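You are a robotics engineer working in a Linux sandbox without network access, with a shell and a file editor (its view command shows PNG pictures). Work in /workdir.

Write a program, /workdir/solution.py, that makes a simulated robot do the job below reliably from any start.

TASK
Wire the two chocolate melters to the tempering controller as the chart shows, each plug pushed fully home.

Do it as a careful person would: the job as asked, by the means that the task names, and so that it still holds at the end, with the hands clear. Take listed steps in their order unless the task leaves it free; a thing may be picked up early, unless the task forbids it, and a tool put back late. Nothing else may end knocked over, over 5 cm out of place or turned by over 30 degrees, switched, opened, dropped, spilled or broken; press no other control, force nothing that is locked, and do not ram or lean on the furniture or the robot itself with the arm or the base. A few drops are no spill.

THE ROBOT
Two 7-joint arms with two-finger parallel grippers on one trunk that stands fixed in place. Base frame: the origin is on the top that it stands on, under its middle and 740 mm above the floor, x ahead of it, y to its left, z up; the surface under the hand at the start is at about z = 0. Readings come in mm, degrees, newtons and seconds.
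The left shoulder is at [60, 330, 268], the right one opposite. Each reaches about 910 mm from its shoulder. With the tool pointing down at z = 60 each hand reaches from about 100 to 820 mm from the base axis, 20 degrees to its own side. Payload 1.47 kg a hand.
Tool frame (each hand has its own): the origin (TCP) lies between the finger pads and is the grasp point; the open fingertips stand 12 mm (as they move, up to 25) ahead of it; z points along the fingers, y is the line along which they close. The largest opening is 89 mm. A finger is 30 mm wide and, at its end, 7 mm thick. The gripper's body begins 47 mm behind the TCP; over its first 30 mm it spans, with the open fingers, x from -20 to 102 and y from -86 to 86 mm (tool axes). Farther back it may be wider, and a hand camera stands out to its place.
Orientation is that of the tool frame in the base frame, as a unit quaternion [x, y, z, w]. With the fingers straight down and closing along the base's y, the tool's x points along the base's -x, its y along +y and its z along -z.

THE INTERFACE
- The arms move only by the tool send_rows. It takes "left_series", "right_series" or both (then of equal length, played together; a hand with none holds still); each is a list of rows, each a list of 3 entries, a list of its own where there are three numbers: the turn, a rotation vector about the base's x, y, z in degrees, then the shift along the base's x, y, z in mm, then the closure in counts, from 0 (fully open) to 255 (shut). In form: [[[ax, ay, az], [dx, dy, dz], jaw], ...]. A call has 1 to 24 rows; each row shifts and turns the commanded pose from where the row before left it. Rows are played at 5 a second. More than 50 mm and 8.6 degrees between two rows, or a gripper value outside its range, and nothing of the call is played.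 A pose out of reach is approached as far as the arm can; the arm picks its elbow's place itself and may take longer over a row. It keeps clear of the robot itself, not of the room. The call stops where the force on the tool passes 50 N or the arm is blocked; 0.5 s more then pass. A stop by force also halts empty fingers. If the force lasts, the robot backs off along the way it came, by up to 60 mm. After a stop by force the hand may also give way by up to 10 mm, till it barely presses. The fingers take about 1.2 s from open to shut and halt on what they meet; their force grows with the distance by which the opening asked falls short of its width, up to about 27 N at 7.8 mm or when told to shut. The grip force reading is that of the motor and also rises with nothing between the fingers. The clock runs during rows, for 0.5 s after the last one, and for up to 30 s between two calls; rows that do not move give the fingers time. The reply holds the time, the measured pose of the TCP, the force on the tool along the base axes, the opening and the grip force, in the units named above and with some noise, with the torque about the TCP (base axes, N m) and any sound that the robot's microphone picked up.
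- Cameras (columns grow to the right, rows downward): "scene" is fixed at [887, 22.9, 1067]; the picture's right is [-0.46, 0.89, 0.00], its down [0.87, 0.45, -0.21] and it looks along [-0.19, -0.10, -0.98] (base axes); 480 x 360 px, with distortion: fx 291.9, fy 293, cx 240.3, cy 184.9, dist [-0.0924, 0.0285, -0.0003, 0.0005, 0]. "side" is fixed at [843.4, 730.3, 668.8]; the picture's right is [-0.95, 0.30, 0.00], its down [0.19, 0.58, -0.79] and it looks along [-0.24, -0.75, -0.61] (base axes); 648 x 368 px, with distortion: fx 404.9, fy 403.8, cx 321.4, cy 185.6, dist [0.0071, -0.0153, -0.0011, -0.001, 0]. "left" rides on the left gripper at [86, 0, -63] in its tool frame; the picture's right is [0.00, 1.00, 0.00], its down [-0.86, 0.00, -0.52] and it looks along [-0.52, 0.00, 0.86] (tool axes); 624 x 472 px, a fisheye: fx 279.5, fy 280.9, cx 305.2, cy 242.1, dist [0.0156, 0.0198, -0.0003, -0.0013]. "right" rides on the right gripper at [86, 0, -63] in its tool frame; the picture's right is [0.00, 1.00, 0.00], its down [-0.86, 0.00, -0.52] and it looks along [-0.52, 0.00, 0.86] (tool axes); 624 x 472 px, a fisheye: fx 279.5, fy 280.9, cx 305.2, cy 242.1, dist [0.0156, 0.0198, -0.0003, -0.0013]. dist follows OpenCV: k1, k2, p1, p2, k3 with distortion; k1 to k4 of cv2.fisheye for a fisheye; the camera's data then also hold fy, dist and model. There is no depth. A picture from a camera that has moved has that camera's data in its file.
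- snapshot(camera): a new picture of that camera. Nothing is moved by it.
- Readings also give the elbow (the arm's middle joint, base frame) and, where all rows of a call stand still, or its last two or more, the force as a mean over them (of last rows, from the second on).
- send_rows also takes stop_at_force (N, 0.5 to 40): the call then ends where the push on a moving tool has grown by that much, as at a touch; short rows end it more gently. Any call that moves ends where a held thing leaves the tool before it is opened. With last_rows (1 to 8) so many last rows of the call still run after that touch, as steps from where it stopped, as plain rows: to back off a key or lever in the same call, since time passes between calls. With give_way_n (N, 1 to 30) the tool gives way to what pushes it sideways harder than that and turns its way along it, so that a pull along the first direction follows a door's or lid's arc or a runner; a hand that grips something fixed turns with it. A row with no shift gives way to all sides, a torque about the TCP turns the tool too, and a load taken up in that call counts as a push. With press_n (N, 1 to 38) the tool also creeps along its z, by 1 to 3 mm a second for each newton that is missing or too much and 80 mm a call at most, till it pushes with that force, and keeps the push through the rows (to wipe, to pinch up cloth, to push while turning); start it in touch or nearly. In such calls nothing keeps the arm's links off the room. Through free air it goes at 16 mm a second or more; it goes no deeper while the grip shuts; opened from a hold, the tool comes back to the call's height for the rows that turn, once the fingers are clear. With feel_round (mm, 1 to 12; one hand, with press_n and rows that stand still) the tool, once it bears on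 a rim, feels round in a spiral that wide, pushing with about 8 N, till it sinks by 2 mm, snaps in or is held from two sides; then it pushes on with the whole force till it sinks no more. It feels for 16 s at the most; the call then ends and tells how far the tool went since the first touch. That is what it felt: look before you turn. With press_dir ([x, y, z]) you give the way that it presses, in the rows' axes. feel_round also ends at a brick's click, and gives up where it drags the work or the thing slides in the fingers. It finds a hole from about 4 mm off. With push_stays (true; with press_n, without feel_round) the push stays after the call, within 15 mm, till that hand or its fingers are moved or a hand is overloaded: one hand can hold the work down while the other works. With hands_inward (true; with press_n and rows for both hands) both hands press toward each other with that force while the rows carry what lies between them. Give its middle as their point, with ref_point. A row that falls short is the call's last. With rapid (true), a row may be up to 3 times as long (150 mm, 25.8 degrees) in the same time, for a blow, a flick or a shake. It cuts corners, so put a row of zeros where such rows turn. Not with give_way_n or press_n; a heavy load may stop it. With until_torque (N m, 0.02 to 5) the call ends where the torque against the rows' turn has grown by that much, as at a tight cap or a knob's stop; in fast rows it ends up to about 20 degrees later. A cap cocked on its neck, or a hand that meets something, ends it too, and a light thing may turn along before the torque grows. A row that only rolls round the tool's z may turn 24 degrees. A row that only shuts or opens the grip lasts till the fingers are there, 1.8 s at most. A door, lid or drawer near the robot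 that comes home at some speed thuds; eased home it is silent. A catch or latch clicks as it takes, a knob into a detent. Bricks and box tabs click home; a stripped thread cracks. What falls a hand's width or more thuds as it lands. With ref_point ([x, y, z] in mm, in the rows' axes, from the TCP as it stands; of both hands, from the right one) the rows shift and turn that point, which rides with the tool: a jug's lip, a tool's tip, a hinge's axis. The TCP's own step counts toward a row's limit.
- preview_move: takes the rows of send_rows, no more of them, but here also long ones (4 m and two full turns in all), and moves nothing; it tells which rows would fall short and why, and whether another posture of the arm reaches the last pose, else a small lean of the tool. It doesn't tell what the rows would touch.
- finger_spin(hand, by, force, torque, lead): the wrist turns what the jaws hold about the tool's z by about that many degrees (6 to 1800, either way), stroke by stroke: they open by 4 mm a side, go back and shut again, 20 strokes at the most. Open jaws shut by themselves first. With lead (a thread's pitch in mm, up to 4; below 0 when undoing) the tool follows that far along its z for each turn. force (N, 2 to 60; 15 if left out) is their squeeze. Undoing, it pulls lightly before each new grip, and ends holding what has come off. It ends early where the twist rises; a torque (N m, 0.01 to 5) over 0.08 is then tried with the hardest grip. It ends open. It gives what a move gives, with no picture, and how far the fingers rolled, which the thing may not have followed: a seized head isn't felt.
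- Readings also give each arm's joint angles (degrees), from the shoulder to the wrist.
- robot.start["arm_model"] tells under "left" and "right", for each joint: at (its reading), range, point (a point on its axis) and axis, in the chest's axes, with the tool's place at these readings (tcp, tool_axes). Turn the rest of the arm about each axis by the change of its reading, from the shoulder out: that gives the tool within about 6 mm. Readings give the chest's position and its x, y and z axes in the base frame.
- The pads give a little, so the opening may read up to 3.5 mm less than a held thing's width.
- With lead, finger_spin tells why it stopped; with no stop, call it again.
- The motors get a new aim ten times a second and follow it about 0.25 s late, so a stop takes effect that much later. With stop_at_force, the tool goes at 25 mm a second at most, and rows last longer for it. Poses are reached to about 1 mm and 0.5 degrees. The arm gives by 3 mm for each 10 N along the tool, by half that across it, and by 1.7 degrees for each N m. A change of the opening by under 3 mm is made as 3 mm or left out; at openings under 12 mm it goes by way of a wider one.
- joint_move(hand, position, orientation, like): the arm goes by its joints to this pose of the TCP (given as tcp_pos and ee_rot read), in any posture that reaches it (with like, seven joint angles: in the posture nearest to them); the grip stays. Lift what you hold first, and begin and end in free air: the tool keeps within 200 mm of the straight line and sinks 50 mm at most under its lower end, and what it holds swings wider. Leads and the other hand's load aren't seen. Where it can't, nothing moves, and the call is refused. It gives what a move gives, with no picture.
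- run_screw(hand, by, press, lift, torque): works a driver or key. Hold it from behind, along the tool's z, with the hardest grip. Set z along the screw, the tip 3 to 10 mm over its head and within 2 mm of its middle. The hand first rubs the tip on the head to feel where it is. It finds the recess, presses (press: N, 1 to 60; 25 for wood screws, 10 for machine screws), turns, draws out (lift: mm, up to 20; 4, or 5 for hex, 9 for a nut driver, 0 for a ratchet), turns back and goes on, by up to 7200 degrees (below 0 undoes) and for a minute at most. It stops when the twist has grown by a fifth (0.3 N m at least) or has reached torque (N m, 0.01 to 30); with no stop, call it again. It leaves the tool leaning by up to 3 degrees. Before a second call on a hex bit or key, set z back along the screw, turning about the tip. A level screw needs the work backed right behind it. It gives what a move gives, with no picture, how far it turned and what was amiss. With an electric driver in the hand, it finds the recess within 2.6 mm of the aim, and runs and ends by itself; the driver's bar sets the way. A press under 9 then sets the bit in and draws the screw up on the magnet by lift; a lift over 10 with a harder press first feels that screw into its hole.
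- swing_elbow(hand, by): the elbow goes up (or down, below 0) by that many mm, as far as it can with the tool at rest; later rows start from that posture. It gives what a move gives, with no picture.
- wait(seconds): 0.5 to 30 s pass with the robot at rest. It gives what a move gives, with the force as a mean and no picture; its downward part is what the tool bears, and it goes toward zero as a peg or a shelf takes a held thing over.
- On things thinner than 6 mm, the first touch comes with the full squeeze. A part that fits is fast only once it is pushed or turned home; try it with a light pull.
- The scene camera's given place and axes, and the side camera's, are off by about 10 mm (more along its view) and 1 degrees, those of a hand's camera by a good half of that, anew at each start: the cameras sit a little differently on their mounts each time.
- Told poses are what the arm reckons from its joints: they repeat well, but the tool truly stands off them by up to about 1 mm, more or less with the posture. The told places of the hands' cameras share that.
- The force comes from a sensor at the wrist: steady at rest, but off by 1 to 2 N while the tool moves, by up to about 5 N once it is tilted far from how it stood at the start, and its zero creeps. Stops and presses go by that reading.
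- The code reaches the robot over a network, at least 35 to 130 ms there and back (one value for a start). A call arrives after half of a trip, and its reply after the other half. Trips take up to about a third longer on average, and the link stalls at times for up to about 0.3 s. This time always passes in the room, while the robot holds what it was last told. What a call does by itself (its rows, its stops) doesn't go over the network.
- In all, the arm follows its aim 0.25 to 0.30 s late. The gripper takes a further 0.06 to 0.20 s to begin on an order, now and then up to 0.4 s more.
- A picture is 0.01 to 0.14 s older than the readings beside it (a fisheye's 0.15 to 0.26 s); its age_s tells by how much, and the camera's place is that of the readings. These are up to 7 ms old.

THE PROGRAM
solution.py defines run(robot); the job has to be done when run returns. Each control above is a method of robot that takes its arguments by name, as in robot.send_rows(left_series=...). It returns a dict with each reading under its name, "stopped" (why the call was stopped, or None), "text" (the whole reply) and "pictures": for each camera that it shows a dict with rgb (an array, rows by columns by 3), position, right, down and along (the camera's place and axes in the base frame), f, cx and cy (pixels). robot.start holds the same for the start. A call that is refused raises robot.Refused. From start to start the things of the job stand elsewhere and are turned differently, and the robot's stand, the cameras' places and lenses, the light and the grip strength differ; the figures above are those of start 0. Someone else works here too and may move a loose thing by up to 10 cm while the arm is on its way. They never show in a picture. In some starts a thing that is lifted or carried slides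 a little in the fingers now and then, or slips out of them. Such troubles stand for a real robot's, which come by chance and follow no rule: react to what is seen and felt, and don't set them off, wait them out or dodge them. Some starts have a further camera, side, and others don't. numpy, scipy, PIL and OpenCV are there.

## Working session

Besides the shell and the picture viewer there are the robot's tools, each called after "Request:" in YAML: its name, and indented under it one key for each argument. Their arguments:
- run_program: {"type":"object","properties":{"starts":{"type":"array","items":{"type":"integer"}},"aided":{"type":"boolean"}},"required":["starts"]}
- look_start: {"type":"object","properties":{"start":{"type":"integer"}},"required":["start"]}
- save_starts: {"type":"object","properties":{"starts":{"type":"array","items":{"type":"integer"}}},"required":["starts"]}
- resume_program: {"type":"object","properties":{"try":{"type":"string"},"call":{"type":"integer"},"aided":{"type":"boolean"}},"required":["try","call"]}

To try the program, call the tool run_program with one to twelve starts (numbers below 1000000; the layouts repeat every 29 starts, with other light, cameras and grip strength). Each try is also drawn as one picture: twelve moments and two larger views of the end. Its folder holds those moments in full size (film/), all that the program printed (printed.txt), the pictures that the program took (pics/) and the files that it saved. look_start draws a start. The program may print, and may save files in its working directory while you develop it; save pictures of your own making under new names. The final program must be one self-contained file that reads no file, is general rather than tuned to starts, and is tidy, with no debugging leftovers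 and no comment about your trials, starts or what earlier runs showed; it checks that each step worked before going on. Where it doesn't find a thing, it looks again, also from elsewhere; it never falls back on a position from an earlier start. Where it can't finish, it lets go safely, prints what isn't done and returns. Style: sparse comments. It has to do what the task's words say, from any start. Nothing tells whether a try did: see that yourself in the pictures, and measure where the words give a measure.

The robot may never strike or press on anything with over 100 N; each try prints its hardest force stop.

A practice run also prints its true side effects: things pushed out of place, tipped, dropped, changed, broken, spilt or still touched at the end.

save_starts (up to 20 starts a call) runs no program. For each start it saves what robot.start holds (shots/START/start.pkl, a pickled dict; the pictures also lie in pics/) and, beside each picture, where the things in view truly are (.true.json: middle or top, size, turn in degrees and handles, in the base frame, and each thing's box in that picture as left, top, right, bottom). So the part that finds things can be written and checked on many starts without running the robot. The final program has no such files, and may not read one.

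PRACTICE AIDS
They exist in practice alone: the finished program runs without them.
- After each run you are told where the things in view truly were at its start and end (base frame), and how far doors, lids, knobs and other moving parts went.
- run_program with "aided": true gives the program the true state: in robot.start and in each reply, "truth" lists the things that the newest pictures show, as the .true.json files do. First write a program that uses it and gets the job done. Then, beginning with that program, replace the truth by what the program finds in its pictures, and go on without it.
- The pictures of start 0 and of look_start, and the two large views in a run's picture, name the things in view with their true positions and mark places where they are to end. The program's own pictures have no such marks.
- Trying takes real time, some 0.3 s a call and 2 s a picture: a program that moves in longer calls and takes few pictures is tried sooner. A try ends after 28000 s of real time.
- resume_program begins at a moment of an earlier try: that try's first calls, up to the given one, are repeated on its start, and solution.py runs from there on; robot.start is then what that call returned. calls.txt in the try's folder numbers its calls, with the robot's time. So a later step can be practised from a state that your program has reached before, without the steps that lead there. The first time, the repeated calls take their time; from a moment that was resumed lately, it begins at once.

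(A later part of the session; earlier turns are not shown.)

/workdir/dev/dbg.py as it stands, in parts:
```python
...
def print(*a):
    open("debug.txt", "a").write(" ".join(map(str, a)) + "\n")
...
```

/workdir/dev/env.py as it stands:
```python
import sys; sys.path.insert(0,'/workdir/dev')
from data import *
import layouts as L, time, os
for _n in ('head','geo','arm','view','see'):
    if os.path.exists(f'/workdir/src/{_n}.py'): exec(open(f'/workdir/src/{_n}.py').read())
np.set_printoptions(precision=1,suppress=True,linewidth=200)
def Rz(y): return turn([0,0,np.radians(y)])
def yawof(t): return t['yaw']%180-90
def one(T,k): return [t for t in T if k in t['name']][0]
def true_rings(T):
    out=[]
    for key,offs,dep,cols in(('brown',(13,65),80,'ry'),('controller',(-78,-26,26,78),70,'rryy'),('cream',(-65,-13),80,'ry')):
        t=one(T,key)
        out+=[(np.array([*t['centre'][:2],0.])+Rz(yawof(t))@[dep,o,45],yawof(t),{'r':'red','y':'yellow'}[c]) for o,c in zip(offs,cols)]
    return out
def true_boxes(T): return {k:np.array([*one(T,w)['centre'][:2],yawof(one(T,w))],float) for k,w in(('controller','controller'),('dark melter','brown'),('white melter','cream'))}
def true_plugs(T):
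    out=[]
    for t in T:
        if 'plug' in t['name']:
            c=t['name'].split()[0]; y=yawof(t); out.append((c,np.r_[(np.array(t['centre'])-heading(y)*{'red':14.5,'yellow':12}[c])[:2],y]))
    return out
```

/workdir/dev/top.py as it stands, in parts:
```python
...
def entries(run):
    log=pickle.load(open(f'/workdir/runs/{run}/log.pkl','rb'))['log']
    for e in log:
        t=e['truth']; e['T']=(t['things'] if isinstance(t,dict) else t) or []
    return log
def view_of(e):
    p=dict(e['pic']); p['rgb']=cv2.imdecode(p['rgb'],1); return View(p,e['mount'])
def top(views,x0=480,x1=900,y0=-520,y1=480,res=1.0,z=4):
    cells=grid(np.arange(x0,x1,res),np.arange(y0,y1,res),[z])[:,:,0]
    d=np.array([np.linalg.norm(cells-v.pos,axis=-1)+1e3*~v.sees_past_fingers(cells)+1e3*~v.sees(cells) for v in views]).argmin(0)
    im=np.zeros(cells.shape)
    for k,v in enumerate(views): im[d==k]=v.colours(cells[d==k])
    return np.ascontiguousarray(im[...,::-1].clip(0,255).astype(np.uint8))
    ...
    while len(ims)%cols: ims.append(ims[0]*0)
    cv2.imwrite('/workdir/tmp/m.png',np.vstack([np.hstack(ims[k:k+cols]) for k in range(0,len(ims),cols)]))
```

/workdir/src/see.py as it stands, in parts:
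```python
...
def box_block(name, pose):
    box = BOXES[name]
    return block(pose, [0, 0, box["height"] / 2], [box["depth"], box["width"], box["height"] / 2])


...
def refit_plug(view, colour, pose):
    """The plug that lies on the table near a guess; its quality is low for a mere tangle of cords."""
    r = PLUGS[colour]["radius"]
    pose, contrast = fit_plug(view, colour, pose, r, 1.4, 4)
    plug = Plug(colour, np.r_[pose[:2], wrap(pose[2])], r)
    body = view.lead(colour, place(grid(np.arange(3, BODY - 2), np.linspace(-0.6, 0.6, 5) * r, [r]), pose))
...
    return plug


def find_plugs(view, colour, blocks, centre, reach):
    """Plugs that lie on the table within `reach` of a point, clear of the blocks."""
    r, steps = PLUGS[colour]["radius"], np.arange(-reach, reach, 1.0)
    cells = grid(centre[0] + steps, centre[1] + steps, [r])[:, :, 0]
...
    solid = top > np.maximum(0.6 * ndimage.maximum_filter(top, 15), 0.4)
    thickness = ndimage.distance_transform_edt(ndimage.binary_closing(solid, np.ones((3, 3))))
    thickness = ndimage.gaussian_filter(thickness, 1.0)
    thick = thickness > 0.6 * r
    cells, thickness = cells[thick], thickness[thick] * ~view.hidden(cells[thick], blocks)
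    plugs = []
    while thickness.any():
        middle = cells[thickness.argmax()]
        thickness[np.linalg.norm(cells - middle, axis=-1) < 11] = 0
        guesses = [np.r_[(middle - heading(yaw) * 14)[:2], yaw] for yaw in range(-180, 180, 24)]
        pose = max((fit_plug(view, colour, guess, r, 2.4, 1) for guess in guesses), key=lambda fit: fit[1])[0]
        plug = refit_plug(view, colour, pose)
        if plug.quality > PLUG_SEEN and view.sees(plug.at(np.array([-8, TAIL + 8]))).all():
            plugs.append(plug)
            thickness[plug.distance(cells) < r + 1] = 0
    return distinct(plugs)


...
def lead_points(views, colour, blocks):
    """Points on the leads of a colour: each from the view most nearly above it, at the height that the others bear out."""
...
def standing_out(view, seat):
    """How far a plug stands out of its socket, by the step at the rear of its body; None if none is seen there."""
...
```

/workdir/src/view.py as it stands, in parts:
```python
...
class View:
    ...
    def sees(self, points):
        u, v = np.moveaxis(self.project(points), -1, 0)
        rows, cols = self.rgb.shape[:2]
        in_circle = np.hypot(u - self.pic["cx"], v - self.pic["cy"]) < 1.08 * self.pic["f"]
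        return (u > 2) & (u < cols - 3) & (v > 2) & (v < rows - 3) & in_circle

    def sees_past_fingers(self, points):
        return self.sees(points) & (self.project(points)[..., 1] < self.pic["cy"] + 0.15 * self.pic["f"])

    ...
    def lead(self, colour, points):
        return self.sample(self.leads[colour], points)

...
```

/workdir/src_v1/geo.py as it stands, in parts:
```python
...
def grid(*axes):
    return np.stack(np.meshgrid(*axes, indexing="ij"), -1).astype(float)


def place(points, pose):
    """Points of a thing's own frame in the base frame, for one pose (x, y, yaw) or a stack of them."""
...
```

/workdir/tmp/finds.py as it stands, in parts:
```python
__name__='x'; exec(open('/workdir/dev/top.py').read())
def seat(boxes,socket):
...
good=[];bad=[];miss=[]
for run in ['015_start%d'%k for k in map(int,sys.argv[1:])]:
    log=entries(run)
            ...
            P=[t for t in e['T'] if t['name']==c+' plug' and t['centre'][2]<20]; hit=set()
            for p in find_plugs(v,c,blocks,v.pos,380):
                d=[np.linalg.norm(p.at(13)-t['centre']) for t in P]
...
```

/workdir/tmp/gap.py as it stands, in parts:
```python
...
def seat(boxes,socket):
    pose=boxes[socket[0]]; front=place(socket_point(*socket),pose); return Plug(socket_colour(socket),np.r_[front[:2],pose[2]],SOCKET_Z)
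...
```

```bash
cd /workdir; python3 - <<'EOF'
s=open('src/see.py').read()
s=s.replace('''    plug.quality = contrast / max(0.6, np.percentile(body, 90)) * (body > 0.55 * np.percentile(body, 90)).mean()
''','''    ahead = view.lead(colour, place(grid(np.arange(-16, -5), np.linspace(-1, 1, 9) * r, [r]), pose)).max(1).mean()
    level = max(0.6, np.percentile(body, 90))
    plug.quality = contrast / level * (body > 0.55 * level).mean() * (1 - 0.35 * ahead)
''')
s=s.replace('''    top = view.lead(colour, cells) * view.sees(cells) * (cells[..., 0] > 330)
''','''    top = view.lead(colour, cells) * view.sees(cells) * (cells[..., 0] > 330)
    top *= np.linalg.norm(cells[..., :2] - centre[:2], axis=-1) < reach
''')
open('src/see.py','w').write(s)
EOF
sed -i 's/v.pos,380/v.pos,350/' tmp/finds.py
(python3 tmp/finds.py 30 34 35 36 > tmp/f1.txt &  python3 tmp/finds.py 37 38 39 40 > tmp/f2.txt; wait); cat tmp/f1.txt tmp/f2.txt | sed -e 's/np.float[36][24]//g' -e "s/'//g" | cut -c1-700
cat > tmp/cloud.py <<'EOF'
__name__='x'; exec(open('/workdir/dev/top.py').read())
ims=[]
for a in sys.argv[1:]:
    run,calls=a.split(':'); log=entries('015_start'+run if len(run)<4 else run)
    es=[min(log,key=lambda e:abs(e['call']-int(c))) for c in calls.split(',')]; vs=[view_of(e) for e in es]
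    blocks=[box_block(n,p) for n,p in es[-1]['boxes'].items()]
    im=(top(vs,res=1.4)*0.5).astype(np.uint8); t0=time.time()
    for c in PLUGS:
        for p in lead_points(vs,c,blocks):
            col=cv2.applyColorMap(np.uint8([[p[2]*4]]),cv2.COLORMAP_JET)[0,0].tolist()
            cv2.circle(im,(int((p[1]+520)/1.4),int((p[0]-480)/1.4)),0,col,-1)
    print(time.time()-t0); cv2.putText(im,a,(4,290),0,0.5,(0,255,0),1); ims.append(im)
while len(ims)%2: ims.append(ims[0]*0)
cv2.imwrite('/workdir/tmp/m.png',np.vstack([np.hstack(ims[k:k+2]) for k in range(0,len(ims),2)]))
EOF
rm -f tmp/m.png; python3 tmp/cloud.py 36:384,387 36:445,449 38:389,392,395,399 40:395,398 39:478,481 34:391,394
```

```text
385 [0.28 0.52 0.77 0.8  0.84 0.87]
bad [(30, 179, y, (0.81), 7, 367), (34, 391, y, (0.6), 999, 220), (34, 310, y, (0.56), 51, 342), (36, 471, y, (0.56), 999, 361), (36, 176, r, (0.55), 128, 24), (36, 229, y, (0.53), 121, 71), (36, 60, r, (0.52), 129, 24), (36, 471, y, (0.51), 999, 291), (34, 196, y, (0.48), 108, 163), (36, 122, r, (0.48), 126, 22), (36, 533, y, (0.48), 999, 289), (30, 173, y, (0.45), 13, 337), (34, 331, y, (0.45), 56, 239), (30, 63, y, (0.44), 14, 339), (30, 119, y, (0.44), 14, 340), (34, 196, y, (0.44), 83, 154), (36, 449, y, (0.44), 999, 300), (35, 512, r, (0.43), 7, 105), (36, 171, y, (0.43), 121, 70), (36, 280, y, (0.43), 119, 69), (36, 387, y, (0.43), 97, 307), (36, 471, y, (0.43), 999, 301), (36, 533, y
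miss [(35, 512, r), (36, 445, r)]
272 [0.32 0.52 0.6  0.77 0.84 0.87]
bad [(39, 459, y, (0.46), 45, 302), (38, 392, r, (0.43), 999, 227), (37, 426, y, (0.41), 999, 218), (39, 513, y, (0.4), 73, 229), (37, 454, r, (0.39), 32, 309), (37, 457, y, (0.39), 999, 328), (38, 392, r, (0.39), 999, 259), (37, 429, y, (0.38), 999, 319), (38, 268, y, (0.38), 69, 336), (39, 481, y, (0.38), 44, 309), (37, 499, y, (0.37), 999, 213), (37, 503, y, (0.37), 999, 326), (38, 399, r, (0.37), 999, 102), (37, 375, y, (0.36), 82, 328), (37, 323, y, (0.35), 85, 334), (37, 426, y, (0.34), 999, 234), (38, 389, r, (0.33), 999, 330), (37, 457, r, (0.32), 30, 171), (38, 336, r, (0.32), 63, 343), (39, 456, y, (0.31), 33, 202), (37, 429, y, (0.3), 999, 292), (37, 249, r, (0.29), 30, 335), (37,
miss []
8.430107116699219
7.977446556091309
5.9516425132751465
6.544979810714722
7.382155179977417
8.055083513259888
```

View /workdir/tmp/m.png

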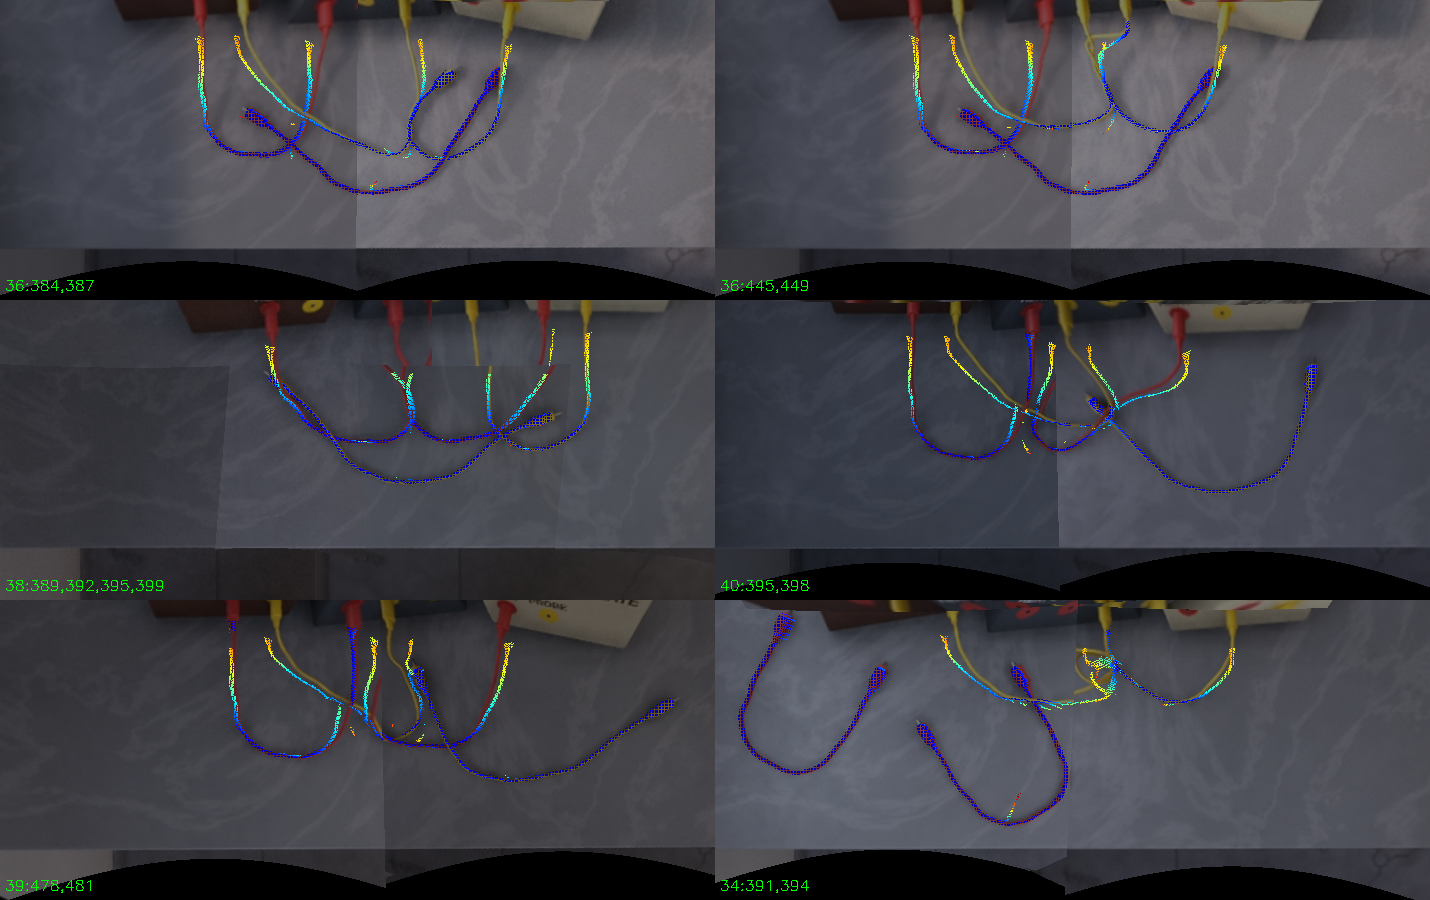

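```bash
cd /workdir; grep -h "feel_round" runs/015_start*/trace.txt | sed -e 's/.*7} //' -e 's/row [0-9]* ([a-z]* hand)//' | cut -c1-120 | sort | uniq -c
cat >> tmp/gap.py <<'EOF'
fp=[];n=0;fn=[]
for run in ['015_start%d'%k for k in (30,34,35,36,37,38,39,40)]:
    log=entries(run)
    for i,e in enumerate(log[:-3]):
        if e['call']<55 or e['call']>(600 if run[-2:] in('36','37','39','35') else 410) or e['pic']['position'][2]<215: continue
        v=view_of(e); boxes=log[i+2]['boxes']
        for s in CHART_DOTS:
            p=seat(boxes,s); d=np.linalg.norm((p.at(28)-v.pos)[:2])
            if d>520 or not v.sees_past_fingers(p.at(np.array([10,50.]))).all(): continue
            g=standing_out(v,p); n+=1
            if s not in e['entered'] and g is not None: fp.append((run[9:],e['call'],s[0][0]+str(s[1]),int(d),float(g)))
            if s in e['entered'] and (g is None or g>4): fn.append((run[9:],e['call'],s[0][0]+str(s[1]),int(d),g and float(g)))
print(n,'fp',fp); print('fn',fn)
EOF
python3 tmp/gap.py | tail -2 | sed "s/'//g"
```

```text
     19  []
      1 stopped in : it sank and bears again, or is held from two sides; the commanded pose is now t ['heard: snap']
     18 stopped in : it sank and bears again, or is held from two sides; the commanded pose is now t []
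     15 stopped in : it sank and bears again, or is held from two sides; the commanded pose is now th []
1413 fp []
fn [(36, 176, w1, 477, None), (36, 232, w1, 477, None), (36, 332, w1, 478, None), (39, 478, d0, 490, None), (39, 582, d0, 490, None), (39, 582, d1, 443, None)]
```

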